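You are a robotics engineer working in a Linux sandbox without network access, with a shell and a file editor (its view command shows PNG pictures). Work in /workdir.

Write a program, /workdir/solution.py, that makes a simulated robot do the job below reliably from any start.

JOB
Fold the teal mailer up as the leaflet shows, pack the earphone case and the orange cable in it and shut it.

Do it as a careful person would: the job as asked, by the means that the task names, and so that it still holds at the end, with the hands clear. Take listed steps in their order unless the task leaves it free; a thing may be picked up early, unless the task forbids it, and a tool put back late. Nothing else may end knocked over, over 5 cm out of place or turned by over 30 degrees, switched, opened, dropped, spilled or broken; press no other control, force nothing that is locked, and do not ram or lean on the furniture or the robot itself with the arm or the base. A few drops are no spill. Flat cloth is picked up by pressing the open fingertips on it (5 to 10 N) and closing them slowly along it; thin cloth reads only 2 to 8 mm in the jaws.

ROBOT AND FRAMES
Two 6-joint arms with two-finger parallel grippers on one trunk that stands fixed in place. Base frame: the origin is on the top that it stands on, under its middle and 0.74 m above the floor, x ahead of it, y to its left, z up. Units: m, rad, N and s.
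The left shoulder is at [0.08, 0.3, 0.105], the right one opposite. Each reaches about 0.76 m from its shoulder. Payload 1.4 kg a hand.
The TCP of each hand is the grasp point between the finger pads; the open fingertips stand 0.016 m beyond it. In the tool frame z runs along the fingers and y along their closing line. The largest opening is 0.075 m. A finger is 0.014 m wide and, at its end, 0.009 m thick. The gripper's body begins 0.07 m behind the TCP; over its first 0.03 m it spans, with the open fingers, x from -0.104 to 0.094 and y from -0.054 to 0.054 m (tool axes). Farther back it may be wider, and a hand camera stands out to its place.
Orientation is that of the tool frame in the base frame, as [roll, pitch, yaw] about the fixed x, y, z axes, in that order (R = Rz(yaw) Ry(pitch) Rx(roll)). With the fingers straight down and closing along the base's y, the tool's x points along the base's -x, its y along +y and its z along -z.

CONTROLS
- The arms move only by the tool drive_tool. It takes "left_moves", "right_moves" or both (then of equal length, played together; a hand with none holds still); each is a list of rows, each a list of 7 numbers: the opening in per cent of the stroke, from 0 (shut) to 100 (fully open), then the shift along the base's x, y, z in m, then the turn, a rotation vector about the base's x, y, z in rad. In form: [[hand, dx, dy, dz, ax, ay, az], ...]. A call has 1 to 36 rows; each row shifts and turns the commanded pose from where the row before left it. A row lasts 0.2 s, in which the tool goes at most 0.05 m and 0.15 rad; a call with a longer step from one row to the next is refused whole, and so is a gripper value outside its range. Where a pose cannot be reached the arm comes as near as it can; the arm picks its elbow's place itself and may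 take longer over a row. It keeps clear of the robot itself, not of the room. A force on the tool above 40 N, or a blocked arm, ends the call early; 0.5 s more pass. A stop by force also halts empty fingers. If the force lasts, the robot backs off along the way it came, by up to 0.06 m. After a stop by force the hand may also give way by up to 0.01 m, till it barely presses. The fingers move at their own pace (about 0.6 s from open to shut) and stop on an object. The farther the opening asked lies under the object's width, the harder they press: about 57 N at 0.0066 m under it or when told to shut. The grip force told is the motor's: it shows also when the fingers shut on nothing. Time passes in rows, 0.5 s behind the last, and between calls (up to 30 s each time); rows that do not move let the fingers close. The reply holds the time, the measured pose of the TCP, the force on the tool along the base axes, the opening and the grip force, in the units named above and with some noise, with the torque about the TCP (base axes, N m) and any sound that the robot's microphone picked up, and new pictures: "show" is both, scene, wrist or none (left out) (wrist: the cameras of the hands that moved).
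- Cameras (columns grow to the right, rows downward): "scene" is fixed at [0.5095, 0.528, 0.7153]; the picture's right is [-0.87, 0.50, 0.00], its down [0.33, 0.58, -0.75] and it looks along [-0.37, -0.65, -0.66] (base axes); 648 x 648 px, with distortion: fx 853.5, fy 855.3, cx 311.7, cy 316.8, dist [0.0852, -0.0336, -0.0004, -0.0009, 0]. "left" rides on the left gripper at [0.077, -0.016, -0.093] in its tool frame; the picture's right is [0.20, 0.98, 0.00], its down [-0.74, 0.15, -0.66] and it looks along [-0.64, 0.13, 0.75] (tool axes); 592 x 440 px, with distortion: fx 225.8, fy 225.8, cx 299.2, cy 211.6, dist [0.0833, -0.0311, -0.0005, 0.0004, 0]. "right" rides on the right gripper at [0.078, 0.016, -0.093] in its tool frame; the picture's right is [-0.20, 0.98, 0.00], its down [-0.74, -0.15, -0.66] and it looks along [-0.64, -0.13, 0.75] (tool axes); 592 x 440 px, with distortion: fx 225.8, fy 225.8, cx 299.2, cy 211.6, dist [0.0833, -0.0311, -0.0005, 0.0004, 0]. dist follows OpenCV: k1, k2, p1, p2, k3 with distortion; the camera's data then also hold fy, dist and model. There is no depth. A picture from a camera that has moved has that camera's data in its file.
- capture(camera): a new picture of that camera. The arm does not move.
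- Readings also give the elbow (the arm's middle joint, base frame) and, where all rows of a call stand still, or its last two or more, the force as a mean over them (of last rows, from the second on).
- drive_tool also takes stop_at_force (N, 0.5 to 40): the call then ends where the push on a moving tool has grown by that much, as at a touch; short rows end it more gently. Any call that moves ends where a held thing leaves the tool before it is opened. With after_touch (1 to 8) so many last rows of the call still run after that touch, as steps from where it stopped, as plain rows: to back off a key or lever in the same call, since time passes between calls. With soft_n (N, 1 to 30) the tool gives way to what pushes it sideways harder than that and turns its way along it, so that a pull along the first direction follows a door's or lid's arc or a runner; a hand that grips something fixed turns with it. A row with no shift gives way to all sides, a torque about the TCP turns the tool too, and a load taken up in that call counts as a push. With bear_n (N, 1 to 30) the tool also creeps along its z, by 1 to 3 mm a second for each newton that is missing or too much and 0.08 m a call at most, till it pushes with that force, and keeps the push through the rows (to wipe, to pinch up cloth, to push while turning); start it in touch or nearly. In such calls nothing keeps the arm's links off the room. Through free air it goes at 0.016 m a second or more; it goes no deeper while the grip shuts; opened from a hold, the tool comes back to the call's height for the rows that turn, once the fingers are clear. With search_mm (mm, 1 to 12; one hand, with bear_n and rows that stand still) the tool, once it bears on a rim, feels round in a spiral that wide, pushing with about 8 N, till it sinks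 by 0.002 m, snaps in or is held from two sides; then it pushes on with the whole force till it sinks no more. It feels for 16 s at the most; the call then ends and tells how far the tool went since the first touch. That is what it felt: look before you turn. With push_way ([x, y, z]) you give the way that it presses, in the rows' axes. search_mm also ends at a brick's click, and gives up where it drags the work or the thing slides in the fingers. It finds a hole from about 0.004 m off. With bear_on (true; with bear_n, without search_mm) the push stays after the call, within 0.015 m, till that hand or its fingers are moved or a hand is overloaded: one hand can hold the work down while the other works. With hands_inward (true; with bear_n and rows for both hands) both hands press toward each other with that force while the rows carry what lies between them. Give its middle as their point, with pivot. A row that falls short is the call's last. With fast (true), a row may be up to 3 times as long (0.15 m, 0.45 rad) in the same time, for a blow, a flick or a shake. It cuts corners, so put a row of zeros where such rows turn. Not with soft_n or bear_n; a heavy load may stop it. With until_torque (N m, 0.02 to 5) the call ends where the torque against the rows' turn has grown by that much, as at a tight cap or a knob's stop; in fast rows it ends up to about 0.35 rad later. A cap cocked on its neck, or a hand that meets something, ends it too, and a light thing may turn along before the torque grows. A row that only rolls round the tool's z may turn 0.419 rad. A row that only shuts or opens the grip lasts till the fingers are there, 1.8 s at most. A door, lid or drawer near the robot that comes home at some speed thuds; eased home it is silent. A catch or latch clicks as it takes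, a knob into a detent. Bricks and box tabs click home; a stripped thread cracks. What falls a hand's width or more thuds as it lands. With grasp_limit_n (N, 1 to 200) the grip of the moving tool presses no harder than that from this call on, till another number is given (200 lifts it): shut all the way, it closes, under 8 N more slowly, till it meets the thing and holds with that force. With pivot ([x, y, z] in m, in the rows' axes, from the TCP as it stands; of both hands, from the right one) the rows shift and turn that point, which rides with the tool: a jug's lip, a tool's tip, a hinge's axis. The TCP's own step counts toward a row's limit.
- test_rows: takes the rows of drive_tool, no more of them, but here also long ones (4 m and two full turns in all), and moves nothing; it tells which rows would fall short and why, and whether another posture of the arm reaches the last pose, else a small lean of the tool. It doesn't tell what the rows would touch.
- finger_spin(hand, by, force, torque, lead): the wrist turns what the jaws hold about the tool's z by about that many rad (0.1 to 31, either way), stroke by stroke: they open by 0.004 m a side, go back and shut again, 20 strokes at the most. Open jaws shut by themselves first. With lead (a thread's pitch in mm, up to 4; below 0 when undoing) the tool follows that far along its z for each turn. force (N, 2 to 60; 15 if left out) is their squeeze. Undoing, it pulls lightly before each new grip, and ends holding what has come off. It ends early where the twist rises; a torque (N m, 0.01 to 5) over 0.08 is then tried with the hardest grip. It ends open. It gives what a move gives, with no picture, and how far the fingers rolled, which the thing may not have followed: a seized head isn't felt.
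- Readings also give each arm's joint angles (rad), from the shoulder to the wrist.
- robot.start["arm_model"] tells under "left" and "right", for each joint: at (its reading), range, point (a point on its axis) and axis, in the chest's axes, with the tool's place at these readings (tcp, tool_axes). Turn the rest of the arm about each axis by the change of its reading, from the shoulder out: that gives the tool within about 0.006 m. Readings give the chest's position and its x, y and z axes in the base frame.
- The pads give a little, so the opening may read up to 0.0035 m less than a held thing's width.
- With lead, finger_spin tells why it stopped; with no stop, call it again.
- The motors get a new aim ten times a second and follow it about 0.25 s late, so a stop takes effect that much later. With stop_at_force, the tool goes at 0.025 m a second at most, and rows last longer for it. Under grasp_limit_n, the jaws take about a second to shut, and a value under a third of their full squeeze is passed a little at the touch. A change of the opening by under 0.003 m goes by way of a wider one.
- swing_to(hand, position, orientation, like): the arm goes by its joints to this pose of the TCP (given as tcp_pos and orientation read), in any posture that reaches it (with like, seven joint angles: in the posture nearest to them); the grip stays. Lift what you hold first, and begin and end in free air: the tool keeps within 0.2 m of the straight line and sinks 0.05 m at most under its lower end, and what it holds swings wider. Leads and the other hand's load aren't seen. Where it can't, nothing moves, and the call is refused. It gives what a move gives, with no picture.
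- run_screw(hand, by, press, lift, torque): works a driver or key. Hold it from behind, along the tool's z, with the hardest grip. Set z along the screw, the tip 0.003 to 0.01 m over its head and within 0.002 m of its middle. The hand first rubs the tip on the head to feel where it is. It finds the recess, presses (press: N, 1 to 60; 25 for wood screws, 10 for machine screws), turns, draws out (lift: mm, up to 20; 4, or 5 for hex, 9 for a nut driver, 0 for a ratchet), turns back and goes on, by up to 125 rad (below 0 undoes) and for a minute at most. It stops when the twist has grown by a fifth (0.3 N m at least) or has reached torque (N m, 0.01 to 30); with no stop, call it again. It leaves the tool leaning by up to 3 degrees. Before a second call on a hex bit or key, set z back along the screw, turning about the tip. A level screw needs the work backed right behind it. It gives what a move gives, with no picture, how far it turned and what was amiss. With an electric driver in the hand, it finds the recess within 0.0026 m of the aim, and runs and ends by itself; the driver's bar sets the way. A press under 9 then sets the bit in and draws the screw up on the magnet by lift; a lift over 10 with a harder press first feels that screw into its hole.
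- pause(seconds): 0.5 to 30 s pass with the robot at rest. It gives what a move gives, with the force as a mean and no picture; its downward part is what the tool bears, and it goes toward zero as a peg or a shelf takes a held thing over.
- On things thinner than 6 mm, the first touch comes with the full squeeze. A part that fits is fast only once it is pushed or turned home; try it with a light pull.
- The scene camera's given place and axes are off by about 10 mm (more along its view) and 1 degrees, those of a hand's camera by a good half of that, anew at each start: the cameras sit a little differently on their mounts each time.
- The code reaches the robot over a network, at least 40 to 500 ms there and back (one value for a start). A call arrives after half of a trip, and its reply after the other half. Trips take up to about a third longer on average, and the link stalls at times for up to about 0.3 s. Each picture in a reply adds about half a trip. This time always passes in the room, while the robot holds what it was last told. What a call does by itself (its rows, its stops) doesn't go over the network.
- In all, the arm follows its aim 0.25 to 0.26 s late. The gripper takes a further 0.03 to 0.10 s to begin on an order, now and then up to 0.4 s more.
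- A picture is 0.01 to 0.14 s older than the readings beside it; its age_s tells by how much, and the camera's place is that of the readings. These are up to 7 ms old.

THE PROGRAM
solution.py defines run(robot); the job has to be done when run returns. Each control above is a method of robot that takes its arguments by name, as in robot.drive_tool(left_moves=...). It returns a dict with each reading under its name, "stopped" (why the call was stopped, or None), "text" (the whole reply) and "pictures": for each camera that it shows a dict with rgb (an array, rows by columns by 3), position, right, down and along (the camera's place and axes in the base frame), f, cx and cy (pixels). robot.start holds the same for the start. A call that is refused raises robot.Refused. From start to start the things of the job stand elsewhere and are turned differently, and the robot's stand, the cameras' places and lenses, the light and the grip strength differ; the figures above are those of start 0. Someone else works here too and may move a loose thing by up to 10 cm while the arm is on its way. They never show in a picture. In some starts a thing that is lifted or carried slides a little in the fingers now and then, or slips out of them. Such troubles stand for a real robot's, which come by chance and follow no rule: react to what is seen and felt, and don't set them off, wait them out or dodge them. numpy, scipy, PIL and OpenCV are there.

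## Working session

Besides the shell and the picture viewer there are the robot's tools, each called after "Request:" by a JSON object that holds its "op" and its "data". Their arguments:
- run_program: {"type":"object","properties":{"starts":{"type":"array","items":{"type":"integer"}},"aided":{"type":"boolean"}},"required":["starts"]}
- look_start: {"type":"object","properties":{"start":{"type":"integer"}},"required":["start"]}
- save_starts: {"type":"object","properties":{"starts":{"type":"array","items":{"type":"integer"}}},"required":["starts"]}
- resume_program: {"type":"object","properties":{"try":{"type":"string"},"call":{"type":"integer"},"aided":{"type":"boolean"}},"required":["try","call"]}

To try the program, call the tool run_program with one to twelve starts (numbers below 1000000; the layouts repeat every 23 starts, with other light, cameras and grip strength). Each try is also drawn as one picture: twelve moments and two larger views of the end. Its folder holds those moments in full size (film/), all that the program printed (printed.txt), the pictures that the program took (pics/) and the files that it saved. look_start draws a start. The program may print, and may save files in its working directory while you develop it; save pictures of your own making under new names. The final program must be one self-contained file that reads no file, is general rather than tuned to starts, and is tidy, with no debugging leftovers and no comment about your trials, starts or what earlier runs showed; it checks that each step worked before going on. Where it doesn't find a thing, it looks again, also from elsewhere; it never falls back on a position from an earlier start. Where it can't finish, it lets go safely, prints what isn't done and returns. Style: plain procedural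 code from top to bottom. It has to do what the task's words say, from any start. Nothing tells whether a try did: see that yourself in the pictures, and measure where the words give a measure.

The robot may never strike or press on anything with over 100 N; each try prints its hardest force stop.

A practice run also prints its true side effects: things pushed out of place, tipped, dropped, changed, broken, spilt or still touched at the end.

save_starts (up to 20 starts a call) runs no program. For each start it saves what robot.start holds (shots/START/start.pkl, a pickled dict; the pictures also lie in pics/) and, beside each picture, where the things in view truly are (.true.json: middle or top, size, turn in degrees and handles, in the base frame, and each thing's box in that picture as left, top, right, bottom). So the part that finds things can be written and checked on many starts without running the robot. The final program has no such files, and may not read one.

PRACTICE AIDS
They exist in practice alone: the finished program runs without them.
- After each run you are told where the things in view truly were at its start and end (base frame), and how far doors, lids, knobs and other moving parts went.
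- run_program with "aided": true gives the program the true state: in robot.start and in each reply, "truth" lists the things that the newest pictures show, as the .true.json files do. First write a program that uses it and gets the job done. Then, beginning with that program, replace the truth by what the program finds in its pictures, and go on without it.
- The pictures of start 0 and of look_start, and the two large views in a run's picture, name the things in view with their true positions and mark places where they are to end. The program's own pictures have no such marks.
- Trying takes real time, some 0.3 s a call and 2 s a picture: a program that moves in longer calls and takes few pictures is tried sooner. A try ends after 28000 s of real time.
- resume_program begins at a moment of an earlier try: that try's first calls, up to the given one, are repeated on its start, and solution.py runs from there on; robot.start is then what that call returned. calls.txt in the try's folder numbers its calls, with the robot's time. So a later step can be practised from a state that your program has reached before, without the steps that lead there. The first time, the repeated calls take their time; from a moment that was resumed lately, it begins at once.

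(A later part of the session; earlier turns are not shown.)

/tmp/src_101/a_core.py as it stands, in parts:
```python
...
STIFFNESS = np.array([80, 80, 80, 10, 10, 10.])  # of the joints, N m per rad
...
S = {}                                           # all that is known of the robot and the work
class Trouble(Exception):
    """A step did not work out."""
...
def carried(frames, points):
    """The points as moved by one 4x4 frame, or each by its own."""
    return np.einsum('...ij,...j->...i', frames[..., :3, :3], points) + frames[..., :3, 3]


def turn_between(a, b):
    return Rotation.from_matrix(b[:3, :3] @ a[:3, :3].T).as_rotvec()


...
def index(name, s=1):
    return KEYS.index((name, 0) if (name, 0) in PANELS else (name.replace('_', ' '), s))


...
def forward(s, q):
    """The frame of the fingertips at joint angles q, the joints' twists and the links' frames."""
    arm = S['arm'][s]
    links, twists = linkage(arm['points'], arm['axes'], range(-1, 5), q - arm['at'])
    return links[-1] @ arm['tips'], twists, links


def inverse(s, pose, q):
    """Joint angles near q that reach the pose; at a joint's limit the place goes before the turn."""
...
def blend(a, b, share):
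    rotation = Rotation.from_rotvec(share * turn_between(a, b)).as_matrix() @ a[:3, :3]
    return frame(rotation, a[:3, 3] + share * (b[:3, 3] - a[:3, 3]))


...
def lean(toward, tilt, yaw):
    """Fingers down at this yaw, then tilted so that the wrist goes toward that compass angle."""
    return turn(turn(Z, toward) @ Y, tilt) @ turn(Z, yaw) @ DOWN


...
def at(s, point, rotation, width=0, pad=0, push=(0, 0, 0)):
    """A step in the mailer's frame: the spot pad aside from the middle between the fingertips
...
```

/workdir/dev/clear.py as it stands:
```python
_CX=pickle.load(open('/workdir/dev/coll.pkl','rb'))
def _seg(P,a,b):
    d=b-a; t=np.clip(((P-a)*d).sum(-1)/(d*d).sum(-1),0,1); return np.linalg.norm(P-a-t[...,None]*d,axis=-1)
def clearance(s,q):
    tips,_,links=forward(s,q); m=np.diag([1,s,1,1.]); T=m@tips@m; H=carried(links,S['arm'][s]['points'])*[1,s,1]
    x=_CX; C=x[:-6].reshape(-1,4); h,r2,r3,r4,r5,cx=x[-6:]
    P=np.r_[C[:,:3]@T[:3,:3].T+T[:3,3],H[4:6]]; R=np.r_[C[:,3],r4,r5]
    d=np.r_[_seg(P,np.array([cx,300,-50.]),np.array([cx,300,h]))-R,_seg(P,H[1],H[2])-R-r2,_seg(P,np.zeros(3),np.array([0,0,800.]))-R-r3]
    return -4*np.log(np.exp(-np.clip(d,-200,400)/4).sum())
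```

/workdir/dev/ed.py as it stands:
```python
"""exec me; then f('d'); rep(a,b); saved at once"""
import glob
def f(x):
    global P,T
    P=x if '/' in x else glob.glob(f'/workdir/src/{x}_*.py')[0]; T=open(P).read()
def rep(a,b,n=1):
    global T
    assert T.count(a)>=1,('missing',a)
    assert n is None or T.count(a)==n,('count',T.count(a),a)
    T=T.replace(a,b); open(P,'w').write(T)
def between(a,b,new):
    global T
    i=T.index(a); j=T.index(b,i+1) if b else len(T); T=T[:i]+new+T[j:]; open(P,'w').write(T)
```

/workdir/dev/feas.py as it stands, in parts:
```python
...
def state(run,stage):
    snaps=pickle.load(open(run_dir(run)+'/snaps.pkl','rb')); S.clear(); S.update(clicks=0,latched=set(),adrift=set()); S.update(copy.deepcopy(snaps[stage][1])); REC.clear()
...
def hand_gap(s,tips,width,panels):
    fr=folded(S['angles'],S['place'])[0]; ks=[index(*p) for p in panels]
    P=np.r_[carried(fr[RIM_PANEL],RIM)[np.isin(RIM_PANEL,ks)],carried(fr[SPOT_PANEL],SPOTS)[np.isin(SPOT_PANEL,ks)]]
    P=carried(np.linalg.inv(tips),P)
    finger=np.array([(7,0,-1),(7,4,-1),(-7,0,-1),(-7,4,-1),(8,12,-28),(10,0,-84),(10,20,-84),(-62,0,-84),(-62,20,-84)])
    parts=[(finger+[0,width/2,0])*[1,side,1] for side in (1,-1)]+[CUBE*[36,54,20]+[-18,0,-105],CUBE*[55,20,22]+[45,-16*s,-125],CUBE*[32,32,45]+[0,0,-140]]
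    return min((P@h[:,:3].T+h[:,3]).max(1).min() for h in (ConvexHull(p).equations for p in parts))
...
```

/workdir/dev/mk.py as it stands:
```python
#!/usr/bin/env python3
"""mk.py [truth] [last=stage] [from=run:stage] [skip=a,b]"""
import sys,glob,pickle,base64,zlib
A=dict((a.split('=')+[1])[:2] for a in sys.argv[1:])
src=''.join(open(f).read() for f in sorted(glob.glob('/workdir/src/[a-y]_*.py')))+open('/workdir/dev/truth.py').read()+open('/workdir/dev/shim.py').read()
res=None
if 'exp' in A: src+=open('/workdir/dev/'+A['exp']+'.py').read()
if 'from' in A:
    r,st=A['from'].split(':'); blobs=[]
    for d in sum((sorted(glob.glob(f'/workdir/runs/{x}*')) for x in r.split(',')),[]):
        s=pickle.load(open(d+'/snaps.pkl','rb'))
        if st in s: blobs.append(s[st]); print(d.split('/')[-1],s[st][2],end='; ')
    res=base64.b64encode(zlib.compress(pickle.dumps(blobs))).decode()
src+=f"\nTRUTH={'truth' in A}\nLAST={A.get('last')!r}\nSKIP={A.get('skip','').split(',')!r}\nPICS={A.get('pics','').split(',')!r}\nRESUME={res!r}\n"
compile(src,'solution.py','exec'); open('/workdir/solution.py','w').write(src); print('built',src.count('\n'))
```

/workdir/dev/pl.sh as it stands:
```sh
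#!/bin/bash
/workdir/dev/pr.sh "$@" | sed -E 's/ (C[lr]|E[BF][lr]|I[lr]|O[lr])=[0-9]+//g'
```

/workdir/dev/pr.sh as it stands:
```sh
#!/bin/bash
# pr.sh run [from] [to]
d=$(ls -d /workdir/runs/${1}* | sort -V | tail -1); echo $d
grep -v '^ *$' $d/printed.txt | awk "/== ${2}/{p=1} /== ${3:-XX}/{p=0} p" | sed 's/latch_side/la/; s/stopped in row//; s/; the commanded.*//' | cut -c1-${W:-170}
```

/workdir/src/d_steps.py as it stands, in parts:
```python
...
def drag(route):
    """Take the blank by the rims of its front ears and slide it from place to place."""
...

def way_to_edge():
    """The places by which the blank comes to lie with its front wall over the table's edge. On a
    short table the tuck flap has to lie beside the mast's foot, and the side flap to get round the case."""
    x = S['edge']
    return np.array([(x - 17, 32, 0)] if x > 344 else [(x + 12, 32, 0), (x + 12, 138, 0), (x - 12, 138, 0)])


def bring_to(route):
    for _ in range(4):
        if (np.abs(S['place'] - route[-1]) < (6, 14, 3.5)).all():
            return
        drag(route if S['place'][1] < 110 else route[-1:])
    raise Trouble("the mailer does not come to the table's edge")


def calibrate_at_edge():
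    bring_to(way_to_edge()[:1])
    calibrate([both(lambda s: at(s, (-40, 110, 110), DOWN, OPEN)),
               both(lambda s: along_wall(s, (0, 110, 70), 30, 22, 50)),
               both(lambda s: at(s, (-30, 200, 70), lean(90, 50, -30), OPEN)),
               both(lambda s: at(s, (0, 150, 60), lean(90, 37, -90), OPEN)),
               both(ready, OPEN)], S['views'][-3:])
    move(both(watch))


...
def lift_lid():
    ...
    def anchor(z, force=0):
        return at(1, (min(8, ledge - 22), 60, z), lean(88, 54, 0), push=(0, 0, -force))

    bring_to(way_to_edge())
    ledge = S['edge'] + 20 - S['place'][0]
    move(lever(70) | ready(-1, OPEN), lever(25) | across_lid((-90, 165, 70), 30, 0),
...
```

View /tmp/a.png

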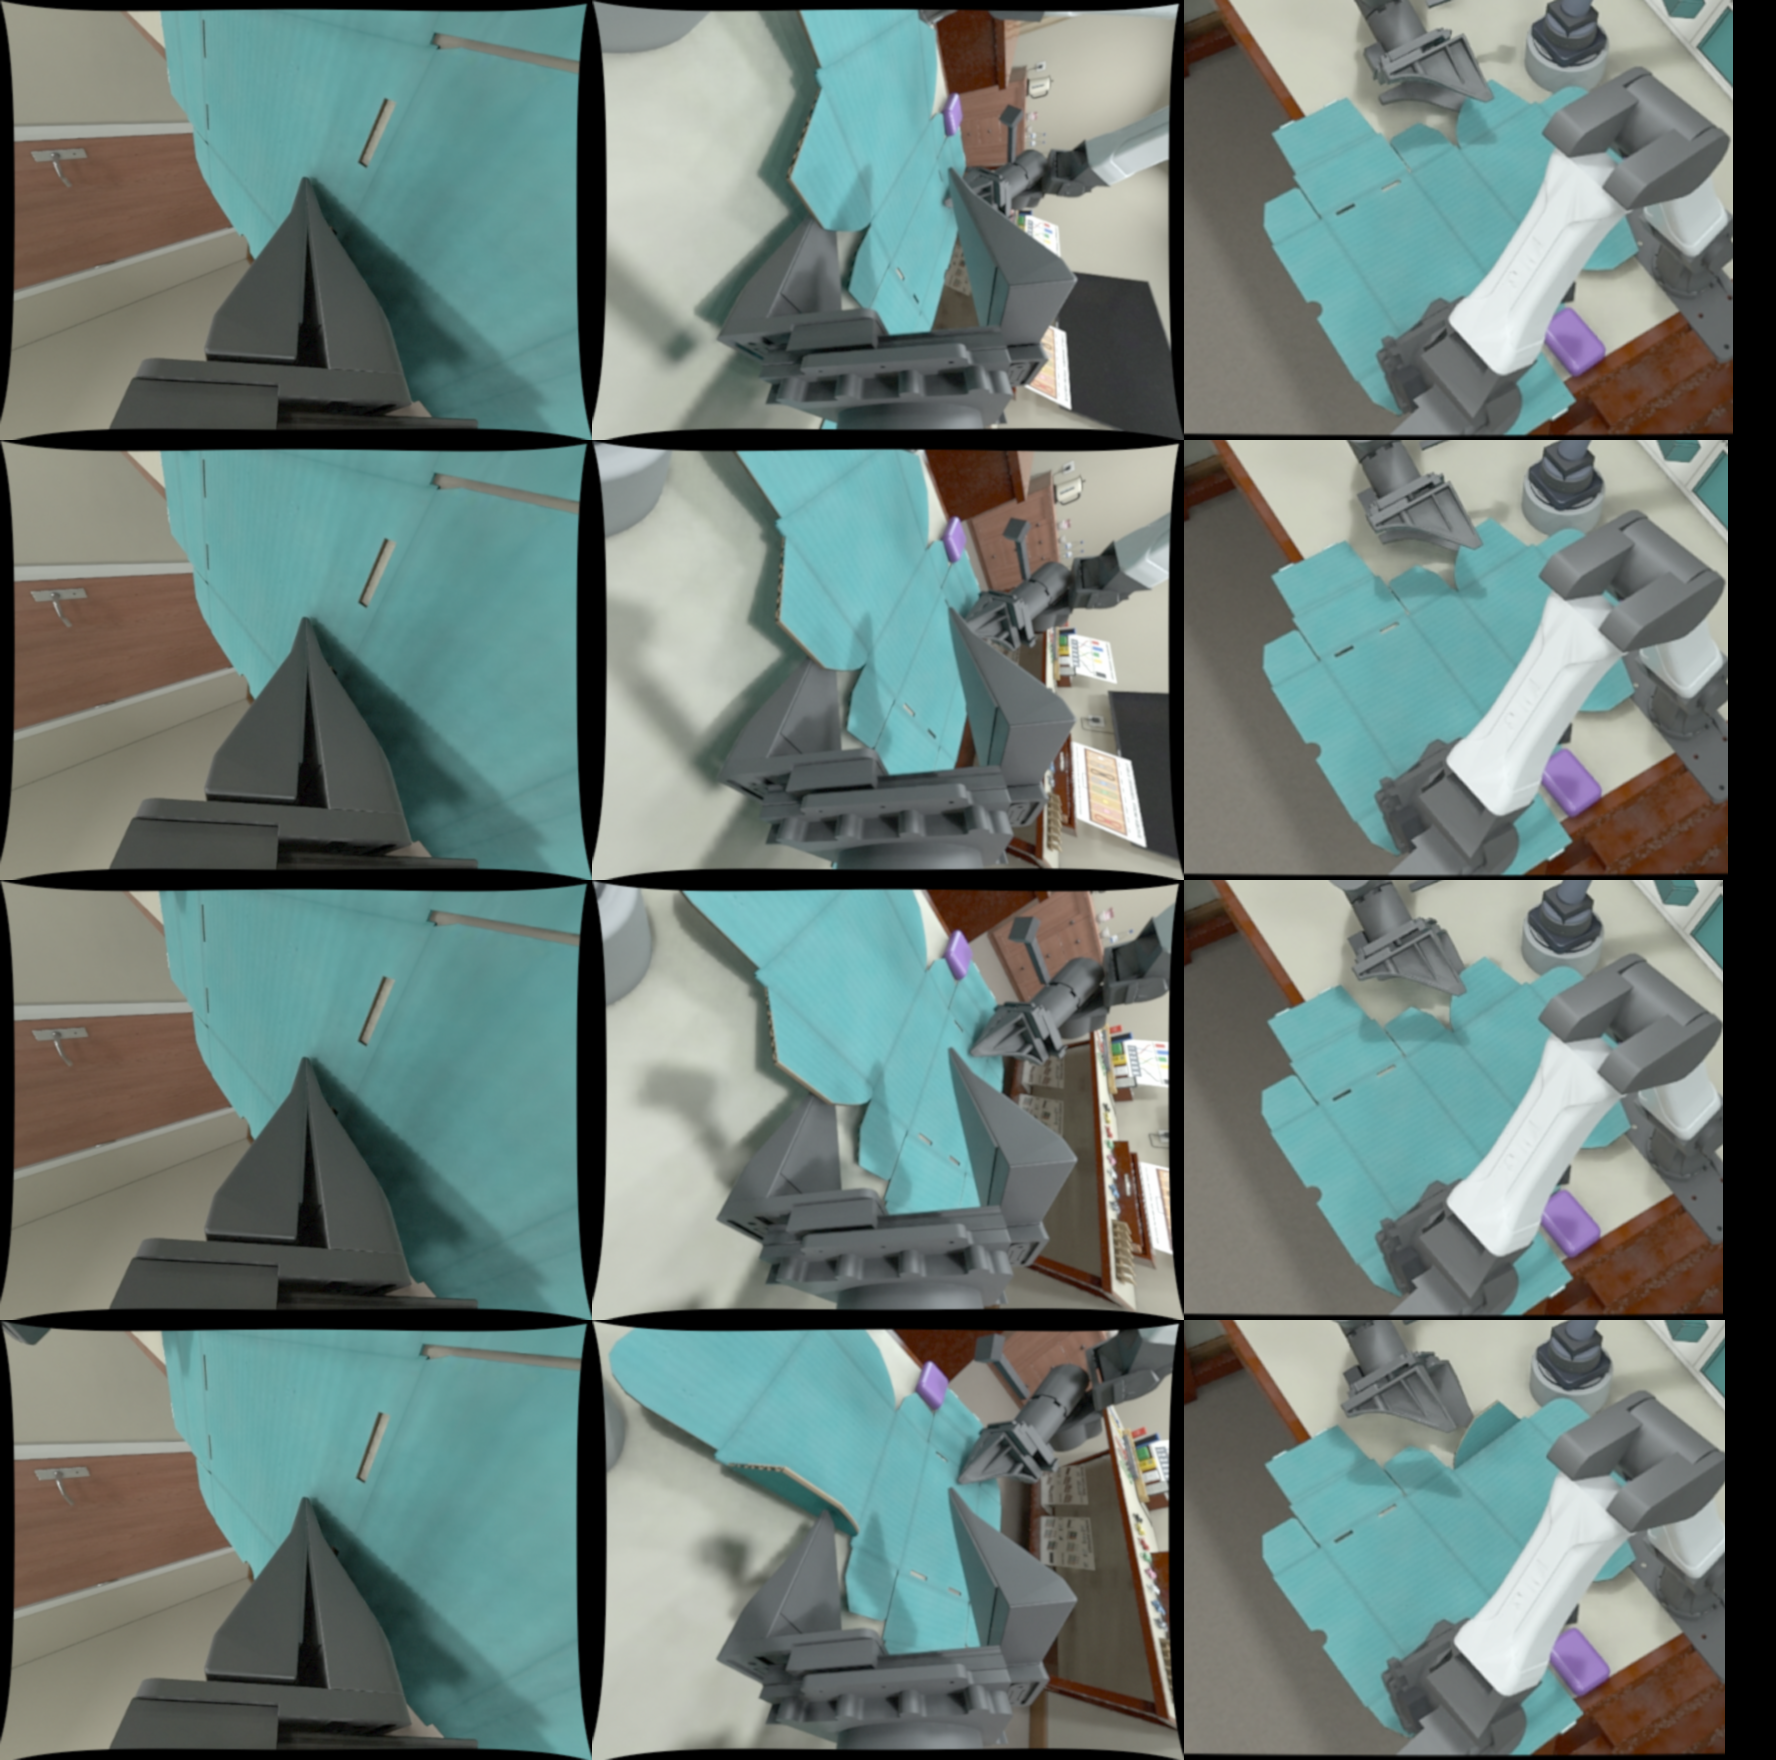

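```bash
cd /workdir && ls -d runs/*start{17,40,63} 2>/dev/null; for r in $(ls -d runs/09*start{17,40,63} 2>/dev/null | tail -3); do b=$(basename $r); W=170 dev/pl.sh $b lift earsL | grep -vE "withdraw|settle|drag:(16|2[026])" | head -52; done
```

```text
runs/094_start17
runs/095_start40
runs/095_start63
/workdir/runs/094_start17
/workdir/runs/095_start40
== lift 78 t105
[83] LOOK drag:17 305,27,5 EFl=-2 || off 0,0,0  [0.96]
[86] carry:6 l(81,147,-12) e(-5,14,0) w0 r(82,-147,-10) e(-3,-16,2) w0 | 345,31,0  
[87] drag:25 l(85,174,65) e(-1,3,-5) w0 r(86,-171,71) e(3,-1,1) w0 | 346,31,0  
[92] lift_lid:11 l(104,61,28) e(-1,1,3) w0 r(-159,-138,46) e(2,2,1) w75 | 346,31,0  
[93] lift_lid:13 l(102,60,-27) e(-1,0,3) w0 | 348,31,0 tilt16 
[94] lift_lid:14 r(-165,-88,48) e(1,2,3) w75 | 349,31,0 tilt16 
[95] lift_lid:15 l(-26,70,44) e(0,0,-1) w0 | 349,32,0 tilt11 
[96] press_down:2 l(-26,72,1) e(-1,1,-1) w0 f24 | 349,31,0 tilt1 B=6 L=3 Wr=9
[97] lift_lid:17 r(-189,-111,102) e(-1,2,1) w75 | 375,43,21  B=30 L=1 Wr=7
[98] lift_lid:20 l(47,147,124) e(-1,1,-1) w75 r(-69,-162,126) e(1,0,1) w75 | 374,42,21  
[102] LOOK lift_lid:21 374,42,21 B=29 Wr=7 || off 0,-1,-1  [0.94]
Trouble in lifting the lid: the lid has not come up
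[112] regroup:7 l(20,167,126) e(-2,3,1) w75 r(19,-167,128) e(1,-2,3) w75 | 374,42,21  
[116] LOOK regroup:8 374,42,21 B=29 Wr=7 || off 0,0,-1  [0.94]
[121] LOOK drag:17 374,42,21 B=29 || off 0,1,-1  [0.96]
[124] carry:6 l(82,148,-11) e(-2,15,1) w0 r(80,-146,-16) e(-2,-15,-4) w0 | 345,31,0 tilt2 EFr=-6 F=-0
[125] drag:25 l(82,173,65) e(-2,3,-5) w0 r(82,-168,67) e(0,2,-3) w0 | 345,32,0  B=28 EFr=-1
[130] lift_lid:11 l(104,59,29) e(-1,0,4) w0 r(-162,-138,47) e(1,2,1) w75 | 345,32,0  
[131] lift_lid:13 l(103,59,-24) e(0,0,6) w0 | 347,32,0 tilt14 B=18 L=-1 Wr=3
[132] lift_lid:14 r(-162,-95,48) e(1,2,3) w75 | 347,34,-2 tilt14 B=20
[133] lift_lid:15 l(-27,66,44) e(-2,-1,-1) w0 | 347,34,-2  B=22
[134] press_down:2 l(-26,69,1) e(-1,2,-1) w0 f24 | 347,34,-2  
[135] lift_lid:17 r(-155,-139,102) e(0,1,1) w75 | 363,40,11  B=37 L=1 Wr=7
[136] lift_lid:20 l(32,155,123) e(-2,1,-2) w75 r(-31,-168,125) e(1,1,0) w75 | 363,39,11  
[140] LOOK lift_lid:21 363,39,11 B=36 Wr=7 || off 0,-1,0  [0.94]
== back 140 t239
[145] LOOK drag:17 363,39,11 B=36 Wr=7 || off 0,0,0  [0.96]
[148] carry:6 l(83,146,-13) e(-3,15,-1) w0 r(80,-147,-14) e(-2,-15,-2) w0 | 305,31,5 tilt1 B=35 EFl=-4 EFr=-6
[149] drag:25 l(84,174,67) e(-2,4,-3) w0 r(82,-171,68) e(1,0,-2) w0 | 305,31,5  EFl=-1 EFr=-2
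[154] raise_back:7 l(14,114,27) e(-1,2,2) w0 r(-133,-76,82) e(2,2,2) w75 | 305,31,5  
[155] press_down:2 l(16,117,0) e(0,4,-2) w0 f26 | 305,30,5  
[156] raise_back:9 r(45,-75,51) e(-11,-5,6) w75 | 314,31,9  B=142 EBl=-9 EBr=-9 L=13 Wr=26
[157] raise_back:11 r(-84,-155,116) e(0,2,1) w75 | 314,31,9  B=73 EBl=-1 Wr=10
[158] raise_back:13 l(24,166,125) e(-2,2,0) w74 r(-1,-163,126) e(1,1,1) w75 | 313,31,9  
[162] LOOK raise_back:14 313,31,9 B=73 EFr=-2 Wr=10 || off 1,0,-1  [0.92]
== front 162 t290
[163] raise_front:8 l(-16,-11,25) e(-2,4,0) w0 r(138,-52,21) e(0,0,1) w0 | 313,31,9  L=1
[164] press_down:2 l(-17,-7,2) e(-2,8,0) w0 | 313,31,9  
[165] raise_front:11 r(115,-37,-27) e(5,-1,1) w0 | 313,31,9  
[166] raise_front:12 r(24,-37,27) e(9,-1,-2) w0 | 313,31,9  EFl=-14 EFr=-14 F=142
[167] push_home:4 r(24,-36,27) e(14,-1,7) w0 | 313,31,9  EFl=-18 EFr=-18
[168] push_home:4 r(22,-37,23) e(12,-2,2) w0 | 313,31,9  EFl=-26 EFr=-26 F=146
[169] push_home:4 r(19,-38,18) e(9,-2,-3) w0 | 313,31,9  EFl=-40 EFr=-36 F=150
[171] raise_front:16 r(88,-35,93) e(1,1,1) w0 | 313,30,9  EFl=-22 EFr=-18 F=90
[172] raise_front:18 l(21,167,125) e(-2,1,0) w75 r(20,-163,124) e(1,2,-1) w74 | 313,30,9  
[176] LOOK raise_front:20 313,30,9 B=72 EFl=-22 EFr=-18 F=90 Wr=10 || off 0,0,-1  [0.9]
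== setback 176 t332
[177] set_back:9 l(-34,92,28) e(2,2,3) w0 r(-118,-172,44) e(1,1,2) w0 | 337,65,5 tilt18 B=54 EFl=-18
[178] press_down:2 l(-37,95,0) e(3,5,-2) w0 f24 | 341,65,5  B=51 Wr=7
[179] set_back:12 r(-126,-98,40) e(0,-1,-2) w0 | 341,65,5  L=-1
/workdir/runs/095_start63
== lift 118 t180
[123] LOOK drag:17 304,27,6 F=-2 || off 0,1,0  [0.93]
[126] carry:6 l(80,149,-12) e(-4,16,0) w0 r(81,-148,-10) e(-4,-17,2) w0 | 346,31,0  
[127] drag:25 l(83,173,67) e(0,2,-3) w0 r(84,-172,66) e(1,-4,-4) w0 | 348,31,0  
[132] lift_lid:11 l(104,63,27) e(1,1,2) w0 r(-160,-140,47) e(2,0,2) w75 | 348,31,0  
[133] lift_lid:13 l(102,62,-25) e(2,0,5) w0 | 350,31,0 tilt15 
[134] lift_lid:14 r(-164,-90,47) e(1,0,1) w75 | 350,31,0 tilt15 
[135] lift_lid:15 l(-26,72,44) e(1,0,-1) w0 | 350,31,0 tilt10 
[136] press_down:2 l(-26,73,0) e(0,2,-2) w0 | 350,31,0 tilt1 B=6 L=2 Wr=9
[137] lift_lid:17 r(-186,-112,101) e(-1,2,-1) w75 | 376,43,20  B=30 L=1 Wr=6
[138] lift_lid:20 l(44,148,124) e(0,-1,-1) w75 r(-67,-161,125) e(0,1,0) w75 | 375,43,20  
[142] LOOK lift_lid:21 375,43,20 B=29 Wr=6 || off 0,0,0  [0.93]
Trouble in lifting the lid: the lid has not come up
[152] regroup:7 l(18,167,125) e(-2,1,0) w75 r(20,-165,126) e(0,-2,1) w75 | 375,43,20  
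[156] LOOK regroup:8 375,43,20 B=29 Wr=6 || off 0,1,0  [0.94]
[161] LOOK drag:17 375,43,20 B=29 || off -1,2,0  [0.92]
[164] carry:6 l(82,150,-11) e(0,16,1) w0 r(80,-147,-17) e(-3,-17,-5) w0 | 346,30,0 tilt2 EFr=-6 F=0
[165] drag:25 l(81,173,65) e(0,2,-5) w0 r(82,-170,66) e(0,-1,-4) w0 | 346,31,0  EFr=-1
[170] lift_lid:11 l(105,62,29) e(2,1,4) w0 r(-163,-138,46) e(-1,2,1) w75 | 346,31,0  
[171] lift_lid:13 l(103,62,-25) e(2,1,5) w0 | 348,31,0 tilt15 B=16 L=-1 Wr=3
[172] lift_lid:14 r(-163,-97,48) e(0,0,3) w75 | 348,33,-2 tilt15 B=18 F=-2
[173] lift_lid:15 l(-25,68,44) e(0,0,-1) w0 | 347,33,-2  B=22
[174] press_down:2 l(-23,69,0) e(2,2,-2) w0 | 347,33,-2  
[175] lift_lid:17 r(-113,-161,102) e(-3,1,0) w75 | 350,33,0  B=45 L=1 Wr=7
[176] lift_lid:20 l(15,166,122) e(1,2,-3) w75 r(15,-166,127) e(0,0,2) w75 | 350,33,0  
[180] LOOK lift_lid:21 350,33,0 B=45 F=-2 Wr=7 || off -1,1,0  [0.94]
== back 180 t319
[185] LOOK drag:17 350,33,0 B=45 F=-2 Wr=7 || off -1,2,0  [0.93]
[188] carry:6 l(84,148,-14) e(0,16,-2) w0 r(80,-148,-14) e(-2,-16,-2) w0 | 307,31,5  B=43 EFl=-5 EFr=-7
[189] drag:25 l(84,173,68) e(1,2,-2) w0 r(83,-170,68) e(1,-1,-2) w0 | 307,31,5  EFl=-1 EFr=-1
[194] raise_back:7 l(15,116,25) e(1,3,0) w0 r(-123,-78,92) e(-1,0,2) w75 | 307,31,5  
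[195] press_down:2 l(16,117,0) e(2,4,-2) w0 f25 | 307,31,5  
[196] raise_back:9 r(55,-67,53) e(-12,-1,8) w75 | 309,31,6  B=142 EBl=-9 EBr=-9 L=16 Wr=43
[197] raise_back:11 r(-67,-160,116) e(0,1,0) w75 | 309,31,6  B=74 EBl=-1 EBr=-1 Wr=20
[198] raise_back:13 l(21,168,125) e(0,1,0) w75 r(16,-162,126) e(1,1,1) w75 | 309,30,6  
[202] LOOK raise_back:14 309,30,6 B=74 Wr=20 || off 0,0,0  [0.93]
== front 202 t372
[203] raise_front:8 l(-14,-13,25) e(1,2,0) w0 r(137,-49,22) e(-1,1,2) w0 | 309,30,6  L=3
[204] press_down:2 l(-15,-8,2) e(0,7,0) w0 | 309,30,6  
[205] raise_front:11 r(115,-34,-26) e(5,1,2) w0 | 309,30,6  
[206] raise_front:12 r(24,-36,26) e(10,-1,-3) w0 | 309,30,6  EFl=-14 EFr=-14 F=142
[207] push_home:4 r(24,-36,26) e(14,-1,6) w0 | 309,30,6  EFl=-18 EFr=-18
[208] push_home:4 r(21,-37,22) e(11,-2,1) w0 | 309,30,6  EFl=-26 EFr=-26 F=147
[209] push_home:4 r(18,-37,18) e(8,-2,-2) w0 | 309,30,6  EFl=-38 EFr=-37 F=150
[211] raise_front:16 r(86,-35,93) e(-1,0,0) w0 | 309,30,6  EFl=-22 EFr=-19 F=90
[212] raise_front:18 l(22,166,125) e(2,1,0) w75 r(21,-164,123) e(1,1,-2) w75 | 309,30,6  
[216] LOOK raise_front:20 309,30,6 B=73 EFl=-22 EFr=-19 F=89 Wr=20 || off 0,0,0  [0.92]
== setback 216 t414
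[217] set_back:9 l(-30,90,28) e(4,2,3) w0 r(-114,-173,44) e(0,2,2) w0 | 331,65,2 tilt16 B=57 EFl=-17
[218] press_down:2 l(-31,92,0) e(6,4,-2) w0 | 334,64,2  B=43 Wr=18
[219] set_back:12 r(-117,-124,25) e(-7,-17,-17) w0 | 330,64,-2 tilt2 B=22 Wr=90grep: /workdir/runs/094_start17/printed.txt: No such file or directory
```

```bash
cd /workdir && cat > /tmp/e.py <<'EOF'
exec(open('/workdir/dev/ed.py').read())
f('d')
between("def way_to_edge():","def calibrate_at_edge","""def way_to_edge():
    \"\"\"The places at which the blank lies with its front wall over the table's edge. A short table needs three: the lid
    only comes up well ahead of the trunk, the side flap has to get round the case, and the right hand needs room.\"\"\"
    x = S['edge']
    return np.array([(x - 17, 32, 0)] if x > 338 else [(x + 28, 32, 0), (x + 20, 138, 0), (x - 12, 138, 0)])


def bring_to(route):
    for _ in range(4):
        if (np.abs(S['place'] - route[-1]) < (6, 14, 3.5)).all():
            return
        drag(route[np.abs(route - S['place'])[:, 1].argmin():])
    raise Trouble("the mailer does not come to the table's edge")


""")
rep("""        return at(1, (min(8, ledge - 22), 60, z), lean(88, 54, 0), push=(0, 0, -force))

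    bring_to(way_to_edge())
""","""        return at(1, (min(0, ledge - 22), 0, z), lean(62, 38, -110), push=(0, 0, -force))

    bring_to(way_to_edge()[:1])
""")
EOF
python3 /tmp/e.py; cat > /tmp/g3.py <<'EOF'
exec(open('/workdir/dev/feas.py').read())
for P0,ledge in (((354,32,0),-8),((334,32,0),37),((360,32,0),37)):
  for tw,tl,yw,v in ((88,54,0,60),(62,38,-110,0),(70,35,-105,0),(75,30,-100,0),(62,38,-110,-20),(50,35,-110,0)):
    state('101_start109','lift'); S['place']=np.array(P0,float); S['angles'][:]=0
    q=inverse(1,at(1,(104,60,25),lean(150,15,-30))[1][0],S['posture'][1])
    st=at(1,(min(0,ledge-22),v,2),lean(tw,tl,yw))[1][0]
    for sh in (.3,.6,1): q=inverse(1,blend(forward(1,q)[0],st,sh),q)
    tips=forward(1,q)[0]; g=[]
    for B,L in ((60,3),(85,5),(100,8)):
        S['angles'][index('back')]=B; S['angles'][index('lid')]=L
        g.append(hand_gap(1,tips,0,[('back',0),('lid',0),('tuck',0),('wing',1),('back ear',1)]))
    _,tw_,_=forward(1,q); F=np.array([0,0,-23.]); tq=tw_@np.r_[F,np.cross(tips[:3,3],F)]/1000
    low=carried(tips,np.array([(-62,20,-84),(-62,-20,-84),(-54,54,-85),(-54,-54,-85)]))[:,2].min()
    print(P0,tw,tl,yw,v,np.degrees(q).round(),'err %.0f'%np.degrees(np.linalg.norm(turn_between(tips,st))),'gap',np.round(g),'low %d'%low,'defl',np.degrees(tq/STIFFNESS).round())
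EOF
python3 /tmp/g3.py
```

```text
(354, 32, 0) 88 54 0 60 [ 11.  21. 124.  22.  37.  17.] err 0 gap [-5. -1. -9.] low 6 defl [ 0.  5.  3. -1. 20. -5.]
(354, 32, 0) 62 38 -110 0 [ 33.  24. 102.  49.  52. -75.] err 0 gap [ 20.  -2. -17.] low 97 defl [ 0.  6.  4.  1. 10. -0.]
(354, 32, 0) 70 35 -105 0 [ 35.  20. 107.  42.  56. -67.] err 0 gap [ 19.  -8. -19.] low 99 defl [ 0.  6.  4.  4.  9. -0.]
(354, 32, 0) 75 30 -100 0 [ 38.  19. 107.  41.  63. -59.] err 0 gap [ 18. -13. -22.] low 100 defl [ 0.  6.  4.  4.  7. -0.]
(354, 32, 0) 62 38 -110 -20 [ 36.  26. 100.  48.  52. -72.] err 0 gap [ 20.  -1. -19.] low 97 defl [ 0.  6.  4.  2. 10. -0.]
(354, 32, 0) 50 35 -110 0 [ 35.  31.  91.  61.  55. -76.] err 0 gap [ 20.   4. -15.] low 90 defl [ 0.  6.  4. -3.  9. -1.]
(334, 32, 0) 88 54 0 60 [ 10.  23. 122.  24.  37.  16.] err 0 gap [ 7. -0. -1.] low 6 defl [ 0.  5.  3. -1. 20. -5.]
(334, 32, 0) 62 38 -110 0 [ 32.  26.  99.  51.  52. -76.] err 0 gap [42. 19. -3.] low 97 defl [ 0.  6.  4.  1. 10. -0.]
(334, 32, 0) 70 35 -105 0 [ 34.  22. 105.  44.  56. -68.] err 0 gap [ 37.  14. -10.] low 99 defl [ 0.  6.  4.  3.  9. -0.]
(334, 32, 0) 75 30 -100 0 [ 37.  21. 105.  42.  62. -60.] err 0 gap [ 36.  12. -12.] low 100 defl [ 0.  6.  4.  4.  7. -0.]
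(334, 32, 0) 62 38 -110 -20 [ 35.  28.  97.  50.  52. -73.] err 0 gap [43. 17. -3.] low 97 defl [ 0.  6.  4.  1. 10. -0.]
(334, 32, 0) 50 35 -110 0 [ 34.  33.  88.  63.  55. -77.] err 0 gap [42. 24.  2.] low 90 defl [ 0.  6.  4. -4.  9. -1.]
(360, 32, 0) 88 54 0 60 [ 10.  28. 114.  27.  37.  15.] err 0 gap [ 7. -0. -1.] low 6 defl [ 0.  5.  3. -1. 20. -5.]
(360, 32, 0) 62 38 -110 0 [ 30.  31.  92.  55.  52. -79.] err 0 gap [42. 19. -3.] low 97 defl [ 0.  6.  4. -0. 10. -0.]
(360, 32, 0) 70 35 -105 0 [ 32.  27.  98.  47.  56. -71.] err 0 gap [ 37.  14. -10.] low 99 defl [ 0.  6.  4.  3.  9. -0.]
(360, 32, 0) 75 30 -100 0 [ 34.  26.  98.  45.  62. -63.] err 0 gap [ 36.  12. -12.] low 100 defl [ 0.  6.  4.  4.  7. -0.]
(360, 32, 0) 62 38 -110 -20 [ 33.  33.  89.  54.  52. -76.] err 0 gap [43. 17. -3.] low 97 defl [ 0.  6.  4.  1. 10. -0.]
(360, 32, 0) 50 35 -110 0 [ 32.  38.  79.  68.  55. -80.] err 0 gap [42. 24.  2.] low 90 defl [ 0.  6.  3. -4.  9. -1.]
```

```bash
cd /workdir && cat > /tmp/g3.py <<'EOF'
exec(open('/workdir/dev/feas.py').read())
import itertools
res=[]
for P0,ledge in (((354,32,0),-8),):
  state('101_start109','lift'); S['place']=np.array(P0,float); S['angles'][:]=0
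  q0=inverse(1,at(1,(104,60,25),lean(150,15,-30))[1][0],S['posture'][1])
  for tw,tl,yw,v in itertools.product((40,50,60,70),(35,42,50),(-110,-90,-70,-50),(0,)):
    st=at(1,(min(0,ledge-22),v,2),lean(tw,tl,yw))[1][0]; q=q0
    for sh in (.3,.6,1): q=inverse(1,blend(forward(1,q)[0],st,sh),q)
    tips=forward(1,q)[0]; g=[]
    for B,L in ((60,3),(85,5),(100,8)):
        S['angles'][index('back')]=B; S['angles'][index('lid')]=L
        g.append(hand_gap(1,tips,0,[('back',0),('lid',0),('tuck',0),('wing',1),('back ear',1)]))
    _,tw_,_=forward(1,q); F=np.array([0,0,-23.]); tq=tw_@np.r_[F,np.cross(tips[:3,3],F)]/1000
    low=carried(tips,np.array([(-62,20,-84),(-62,-20,-84),(-54,54,-85),(-54,-54,-85),(18,54,-85),(18,-54,-85),(95,-16,-110)]))[:,2].min()
    res.append((g[1]+g[2],f"{(tw,tl,yw,v)} {np.degrees(q).round()} err {np.degrees(np.linalg.norm(turn_between(tips,st))):.0f} gap {np.round(g)} low {low:.0f} defl {np.degrees(tq/STIFFNESS).round()}"))
for r in sorted(res)[::-1][:24]: print(r[1])
EOF
python3 /tmp/g3.py
```

```text
(40, 50, -90, 0) [ 29.  50.  69.  84.  44. -70.] err 0 gap [21. 21. 11.] low 16 defl [  0.   6.   2. -14.  13.  -3.]
(40, 50, -70, 0) [ 29.  53.  66.  84.  44. -51.] err 1 gap [16. 16.  9.] low 14 defl [  0.   6.   2. -15.  13.  -4.]
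(40, 42, -90, 0) [ 32.  45.  74.  77.  50. -64.] err 0 gap [21. 21.  3.] low 30 defl [  0.   6.   3. -11.  11.  -3.]
(40, 50, -110, 0) [ 30.  46.  74.  82.  44. -90.] err 0 gap [20. 20.  3.] low 16 defl [  0.   6.   3. -12.  12.  -2.]
(50, 50, -90, 0) [ 28.  41.  83.  70.  41. -68.] err 0 gap [22. 18.  4.] low 19 defl [ 0.  6.  3. -9. 14. -3.]
(40, 42, -70, 0) [ 31.  48.  70.  78.  51. -45.] err 0 gap [17. 17.  1.] low 27 defl [  0.   6.   2. -13.  12.  -4.]
(40, 42, -110, 0) [ 33.  41.  79.  76.  50. -83.] err 0 gap [20. 16. -3.] low 34 defl [ 0.  6.  3. -9. 11. -2.]
(50, 50, -110, 0) [ 29.  37.  88.  68.  41. -88.] err 0 gap [20. 17. -4.] low 9 defl [ 0.  6.  3. -7. 14. -2.]
(50, 42, -90, 0) [ 31.  37.  85.  65.  49. -62.] err 0 gap [22. 15. -3.] low 33 defl [ 0.  6.  3. -7. 12. -2.]
(50, 50, -70, 0) [ 28.  44.  79.  71.  42. -49.] err 0 gap [16.  9.  3.] low 14 defl [  0.   6.   3. -11.  15.  -4.]
(40, 35, -90, 0) [ 35.  41.  77.  72.  56. -59.] err 0 gap [23. 15. -5.] low 41 defl [ 0.  6.  3. -9.  9. -3.]
(50, 42, -70, 0) [ 30.  40.  82.  67.  49. -43.] err 0 gap [17. 12. -4.] low 28 defl [ 0.  6.  3. -9. 13. -3.]
(60, 50, -90, 0) [ 28.  32.  96.  54.  40. -64.] err 0 gap [17. 11. -5.] low 16 defl [ 0.  6.  3. -4. 15. -2.]
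(40, 50, -50, 0) [ 28.  55.  64.  84.  45. -32.] err 1 gap [16.  9. -6.] low 16 defl [  0.   6.   2. -16.  14.  -4.]
(40, 35, -70, 0) [ 33.  44.  73.  74.  57. -40.] err 0 gap [17.  9. -8.] low 39 defl [  0.   6.   3. -11.  10.  -3.]
(50, 42, -110, 0) [ 32.  34.  90.  64.  49. -81.] err 0 gap [20.  9. -9.] low 28 defl [ 0.  6.  3. -5. 12. -1.]
(50, 35, -90, 0) [ 34.  35.  87.  63.  55. -57.] err 0 gap [ 23.  10. -11.] low 44 defl [ 0.  6.  3. -6. 10. -2.]
(60, 42, -90, 0) [ 31.  30.  96.  53.  48. -59.] err 0 gap [ 21.   8. -13.] low 34 defl [ 0.  6.  4. -3. 13. -2.]
(40, 35, -110, 0) [ 35.  37.  82.  71.  56. -78.] err 0 gap [ 19.   9. -14.] low 47 defl [ 0.  6.  3. -7.  9. -2.]
(60, 50, -110, 0) [ 28.  29. 101.  53.  40. -83.] err 0 gap [ 20.   7. -14.] low 3 defl [ 0.  6.  4. -2. 15. -1.]
(50, 35, -70, 0) [ 33.  38.  83.  64.  55. -39.] err 0 gap [ 17.   6. -13.] low 40 defl [ 0.  6.  3. -7. 11. -3.]
(60, 50, -70, 0) [ 27.  35.  93.  56.  40. -45.] err 0 gap [10. -1. -8.] low 16 defl [ 0.  6.  3. -6. 16. -3.]
(60, 42, -70, 0) [ 30.  33.  93.  54.  48. -40.] err 0 gap [ 13.   1. -10.] low 30 defl [ 0.  6.  3. -5. 13. -3.]
(50, 35, -110, 0) [ 35.  31.  91.  61.  55. -76.] err 0 gap [ 20.   4. -15.] low 44 defl [ 0.  6.  4. -3.  9. -1.]
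```

```bash
cd /workdir && cat > /tmp/e.py <<'EOF'
exec(open('/workdir/dev/ed.py').read())
f('d')
rep("lean(62, 38, -110)","lean(54, 46, -90)")
EOF
python3 /tmp/e.py; python3 dev/mk.py from=101_start109:lift last=earsL
```

```text
101_start109 79; built 1775
```

Request:
{"op": "resume_program", "data": {"try": "101_start109", "call": 79, "aided": true}}

```text
start 109: the program ran to its end; ended at 372 s after 118 calls; force stops 0; side effects: none; picture: runs/104_start109/film.png
truly, at the start (base frame, m): teal mailer middle [0.151, -0.102, 0.002], turned 113.0 degrees; earphone case middle [0.151, 0.207, 0.01], turned 90.0 degrees; teal mailer inside top [0.147, -0.103, 0.003], turned 113.0 degrees; orange cable middle [0.187, -0.385, 0.009], turned 162.0 degrees; yellow cloth middle [0.131, -0.615, 0.006]; blue towel middle [-0.143, -0.617, 0.01]; teal mailer right front ear middle [0.185, 0.038, 0.002], turned to -0.0 degrees (shut 90.0, open 0.0); teal mailer left inner wall middle [0.228, -0.28, 0.002], turned to 0.0 degrees (shut 90.0, open 0.0); teal mailer left wall top middle [0.214, -0.249, 0.002], turned to 0.0 degrees (shut 90.0, open 0.0); teal mailer left lid wing middle [0.032, -0.268, 0.002], turned to 0.0 degrees (shut 90.0, open 0.0); teal mailer left back ear middle [0.117, -0.242, 0.002], turned to 0.0 degrees (shut 90.0, open 0.0); teal mailer front wall middle [0.231, -0.067, 0.002], turned to 0.0 degrees (shut 90.0, open 0.0); teal mailer right outer wall middle [0.101, 0.013, 0.002], turned to -0.0 degrees (shut 90.0, open 0.0); teal mailer left outer wall middle [0.2, -0.217, 0.002], turned to -0.0 degrees (shut 90.0, open 0.0)
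truly, at the end (base frame, m): teal mailer middle [0.295, -0.003, 0.002], turned 80.0 degrees; earphone case middle [0.204, 0.302, 0.01], turned 86.0 degrees; teal mailer inside top [0.291, -0.003, 0.003], turned 80.0 degrees; orange cable middle [0.187, -0.385, 0.009], turned 162.0 degrees; teal mailer left lid wing middle [0.197, -0.092, 0.118], turned to 18.5 degrees (shut 90.0, open 0.0); teal mailer right lid wing middle [0.226, 0.116, 0.116], turned to 0.0 degrees (shut 90.0, open 0.0); teal mailer left front ear middle [0.346, -0.125, 0.031], turned to -30.4 degrees (shut 90.0, open 0.0); teal mailer left inner wall middle [0.261, -0.195, 0.003], turned to 0.0 degrees (shut 90.0, open 0.0); teal mailer left wall top middle [0.267, -0.161, 0.002], turned to 0.1 degrees (shut 90.0, open 0.0); teal mailer right front ear middle [0.343, 0.08, 0.034], turned to 88.5 degrees (shut 90.0, open 0.0); teal mailer right inner wall middle [0.328, 0.188, 0.002], turned to -0.0 degrees (shut 90.0, open 0.0); teal mailer right wall top middle [0.322, 0.154, 0.002], turned to 0.8 degrees (shut 90.0, open 0.0); teal mailer left outer wall middle [0.273, -0.126, 0.002], turned to 0.2 degrees (shut 90.0, open 0.0); teal mailer right outer wall middle [0.316, 0.12, 0.002], turned to 0.2 degrees (shut 90.0, open 0.0); teal mailer right back ear middle [0.269, 0.087, 0.037], turned to 102.6 degrees (shut 90.0, open 0.0); teal mailer left back ear middle [0.202, -0.102, 0.028], turned to -23.8 degrees (shut 90.0, open 0.0)
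truly, parts that move: teal mailer right front ear turns from 90 (shut) to 0 (open) degrees: -0 at the start, -61.6 to 149.9 on the way, 88.5 at the end; teal mailer left inner wall turns from 90 (shut) to 0 (open) degrees: 0 at the start, 0 to 0.1 on the way, 0 at the end; teal mailer left wall top turns from 90 (shut) to 0 (open) degrees: 0 at the start, 0 to 0.1 on the way, 0.1 at the end; teal mailer left lid wing turns from 90 (shut) to 0 (open) degrees: 0 at the start, 0 to 53.7 on the way, 18.5 at the end; teal mailer left back ear turns from 90 (shut) to 0 (open) degrees: 0 at the start, -55.4 to 0.1 on the way, -23.8 at the end; teal mailer front wall turns from 90 (shut) to 0 (open) degrees: 0 at the start, -0.7 to 155.8 on the way, 88.2 at the end; teal mailer right outer wall turns from 90 (shut) to 0 (open) degrees: -0 at the start, -0.1 to 0.2 on the way, 0.2 at the end; teal mailer left outer wall turns from 90 (shut) to 0 (open) degrees: -0 at the start, -0 to 0.2 on the way, 0.2 at the end
```

```bash
cd /workdir && W=170 dev/pl.sh 104 lift | grep -vE "settle|drag:(16|2[026])" | head -90
```

```text
/workdir/runs/104_start109
== lift 79 t109
[84] LOOK drag:17 334,20,3  || off 1,0,0  [0.94]
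[87] carry:6 l(79,148,-12) e(-5,13,0) w0 r(83,-146,-11) e(-2,-17,1) w0 | 352,30,0  EFr=-2
[92] LOOK drag:27 353,31,0 EFr=-2 || off 0,0,1  [0.93]
[93] lift_lid:10 l(104,62,29) e(0,1,4) w0 r(-159,-142,46) e(1,0,1) w75 | 353,31,0  
[94] lift_lid:12 l(104,62,-27) e(2,1,5) w0 | 355,30,0 tilt15 
[95] lift_lid:13 r(-164,-92,47) e(0,-1,1) w75 | 355,30,0 tilt15 
[96] lift_lid:14 l(-31,0,47) e(1,1,2) w0 | 355,30,0 tilt10 
[97] press_down:2 l(-30,1,3) e(2,2,1) w0 | 355,30,0  B=7 L=3 Wr=10
[98] lift_lid:16 r(-116,-157,100) e(-1,1,-1) w75 | 358,31,2  B=38 L=1
[99] lift_lid:19 l(21,172,123) e(0,0,-2) w75 r(13,-173,126) e(0,-1,1) w75 | 358,30,2  
[103] LOOK lift_lid:20 358,30,2 B=37 Wr=9 || off 0,0,0  [0.96]
== back 103 t160
[108] LOOK drag:17 358,30,2 B=37 Wr=9 || off 0,0,0  [0.94]
[111] carry:6 l(81,147,-10) e(-2,14,2) w0 r(84,-146,-14) e(0,-16,-2) w0 | 352,31,0 tilt1 EFr=-5
[112] carry:6 l(82,148,-14) e(-3,11,-2) w0 r(81,-146,-10) e(0,-19,2) w0 | 345,132,1 tilt1 B=36 EFl=-3 EFr=-1
[113] carry:6 l(80,148,-13) e(0,13,-1) w0 r(81,-145,-15) e(1,-17,-3) w0 | 314,134,0 tilt1 EFr=-8
[118] LOOK drag:27 315,134,-1 B=36 Wr=9 || off -1,0,1  [0.94]
[119] raise_back:7 l(12,115,27) e(0,2,2) w0 r(-132,-82,82) e(-1,-2,0) w75 | 315,134,-1  
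[120] press_down:2 l(12,117,-1) e(-1,4,-3) w0 f25 | 315,134,-1  
[121] raise_back:9 r(50,-77,49) e(-9,-8,3) w75 | 322,133,3  B=142 EBl=-9 EBr=-8 L=14 Wr=54
[122] raise_back:11 r(-77,-158,115) e(1,0,0) w75 | 322,133,3  B=72 EBl=-1 EBr=-1 Wr=25
[123] raise_back:13 l(25,173,126) e(0,1,1) w75 r(4,-173,126) e(0,-1,1) w75 | 322,133,3  L=1
[127] LOOK raise_back:14 322,133,3 B=72 Wr=25 || off 0,-1,0  [0.96]
== front 127 t212
[128] raise_front:8 l(-17,-15,25) e(-2,0,0) w0 r(139,-75,23) e(1,-1,3) w0 | 322,133,3  
[129] press_down:2 l(-18,-11,1) e(-3,5,-1) w0 | 322,133,3  
[130] raise_front:11 r(114,-72,-27) e(4,-1,3) w0 | 322,133,3  
[131] raise_front:12 r(25,-40,26) e(11,-4,-3) w0 | 322,133,3  EFl=-14 EFr=-14 F=142
[132] push_home:4 r(26,-39,27) e(16,-4,7) w0 | 322,133,3  EFl=-16 EFr=-16
[133] push_home:4 r(25,-40,23) e(15,-5,3) w0 | 322,133,3  EFl=-21 EFr=-21 F=145
[134] push_home:4 r(21,-42,18) e(11,-6,-3) w0 | 322,133,3  EFl=-33 EFr=-33 F=149
[136] raise_front:16 r(86,-41,93) e(-1,0,0) w0 | 322,133,3  EFr=-30 F=93
[137] raise_front:18 l(23,172,125) e(-1,0,0) w75 r(21,-174,126) e(0,-1,1) w74 | 322,133,3  
[141] LOOK raise_front:20 322,133,3 B=72 EFl=-34 EFr=-30 F=93 Wr=25 || off 0,-1,0  [0.94]
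== setback 141 t253
[142] set_back:9 l(-2,123,27) e(-1,1,2) w0 r(-100,-169,40) e(-1,-4,-2) w0 | 322,133,3  
[143] press_down:2 l(-3,125,-1) e(-1,4,-3) w0 | 322,133,3  
[144] set_back:12 r(-98,-62,42) e(1,-2,0) w0 | 322,133,3  
[145] set_back:13 r(-29,-67,25) e(-8,-8,10) w0 | 329,133,6  B=144 EBl=-13 EBr=-13
[147] set_back:16 r(-98,-56,46) e(1,-1,0) w0 | 329,133,6  B=93 EBl=-27 EBr=-27 F=75 L=-0 Wr=18
[148] set_back:18 r(-60,-209,100) e(0,-2,0) w0 | 329,133,6  
[149] set_back:19 l(24,172,125) e(-1,0,0) w75 r(5,-174,125) e(0,-2,0) w75 | 329,132,6  
[153] LOOK set_back:20 329,132,6 B=92 EBl=-27 EBr=-27 EFl=-34 EFr=-30 F=75 Wr=18 || off 0,0,0  [0.9]
== earsL 153 t293
[154] grip_front:3 r(56,-48,87) e(-1,-2,2) w75 | 329,132,6  
[158] LOOK check_unmoved:2 329,132,6 B=93 EBr=-27 EFl=-34 EFr=-30 F=75 Wr=18 || off 0,0,0  [0.84]
[159] grip_front:5 r(55,-47,22) e(0,-2,0) w3 | 330,131,7  B=90 F=85
[163] LOOK grip_front:6 330,131,7 B=90 EBr=-27 EFl=-34 EFr=-30 F=85 Wr=18 || off -1,0,0  [0.93]
[164] grip_front:11 l(-36,266,141) e(2,0,1) w75 | 330,131,7  
[165] carry:6 r(57,-49,20) e(1,0,-2) w3 | 305,0,2  
[166] grip_front:13 l(25,172,126) e(-3,2,1) w75 | 305,0,2  
[170] LOOK grip_front:14 305,-1,2 B=90 EBr=-27 EFl=-34 EFr=-30 F=86 Wr=18 || off 0,1,0  [0.92]
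[171] carry:6 l(4,202,101) e(-2,-1,1) w0 r(55,-48,21) e(-1,-2,-1) w3 | 305,-3,-12  B=88
[175] LOOK fold_ears:4 304,-3,-12 B=88 EBr=-27 EFr=-30 F=85 Wr=18 || off 0,1,0  [0.88]
[176] fold_back_ear:5 l(-109,126,23) e(-1,1,0) w0 | 305,-4,-12  B=90 EBl=-36
[177] fold_back_ear:7 l(-37,69,26) e(-7,-2,1) w0 | 307,-6,-12  B=77
[178] push_home:4 l(-52,56,25) e(-3,-1,0) w0 | 305,-5,-12  B=74
[180] fold_back_ear:10 l(-23,161,51) e(-2,-1,1) w0 | 304,-5,-12  EBr=-24
[181] fold_ears:7 l(-4,201,98) e(-2,-2,-2) w0 | 304,-5,-12  
[185] LOOK fold_ears:8 304,-5,-12 B=74 EBr=-24 EFl=-34 EFr=-30 F=86 || off 0,1,0  [0.9]
[186] fold_front_ear:8 l(100,129,28) e(1,0,6) w0 | 304,-5,-12 tilt1 
[187] fold_front_ear:9 l(29,69,30) e(6,-4,6) w0 | 301,-6,-12 tilt5 F=90
[188] push_home:4 l(32,62,28) e(2,-1,4) w0 | 302,-7,-12 tilt5
[190] fold_front_ear:12 l(11,133,37) e(-3,1,-3) w0 | 303,-6,-12 tilt3 F=88
[191] fold_front_ear:13 l(12,162,95) e(-2,0,-5) w0 | 303,-6,-12 tilt3 
[192] release_front:1 r(41,-130,99) e(1,-1,-1) w30 | 303,-5,-11  F=85
[193] fold_ears:12 l(23,173,125) e(-1,0,0) w75 r(21,-174,123) e(0,-3,-2) w75 | 303,-5,-11  
[197] LOOK fold_ears:13 303,-5,-11 B=75 EBr=-24 EFr=-30 F=85 Wr=18 || off 0,0,0  [0.91]
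END 197 t371 [302.9  -4.5 -11.1] B=75 EBr=-24 EFr=-30 F=85 Wr=18
```

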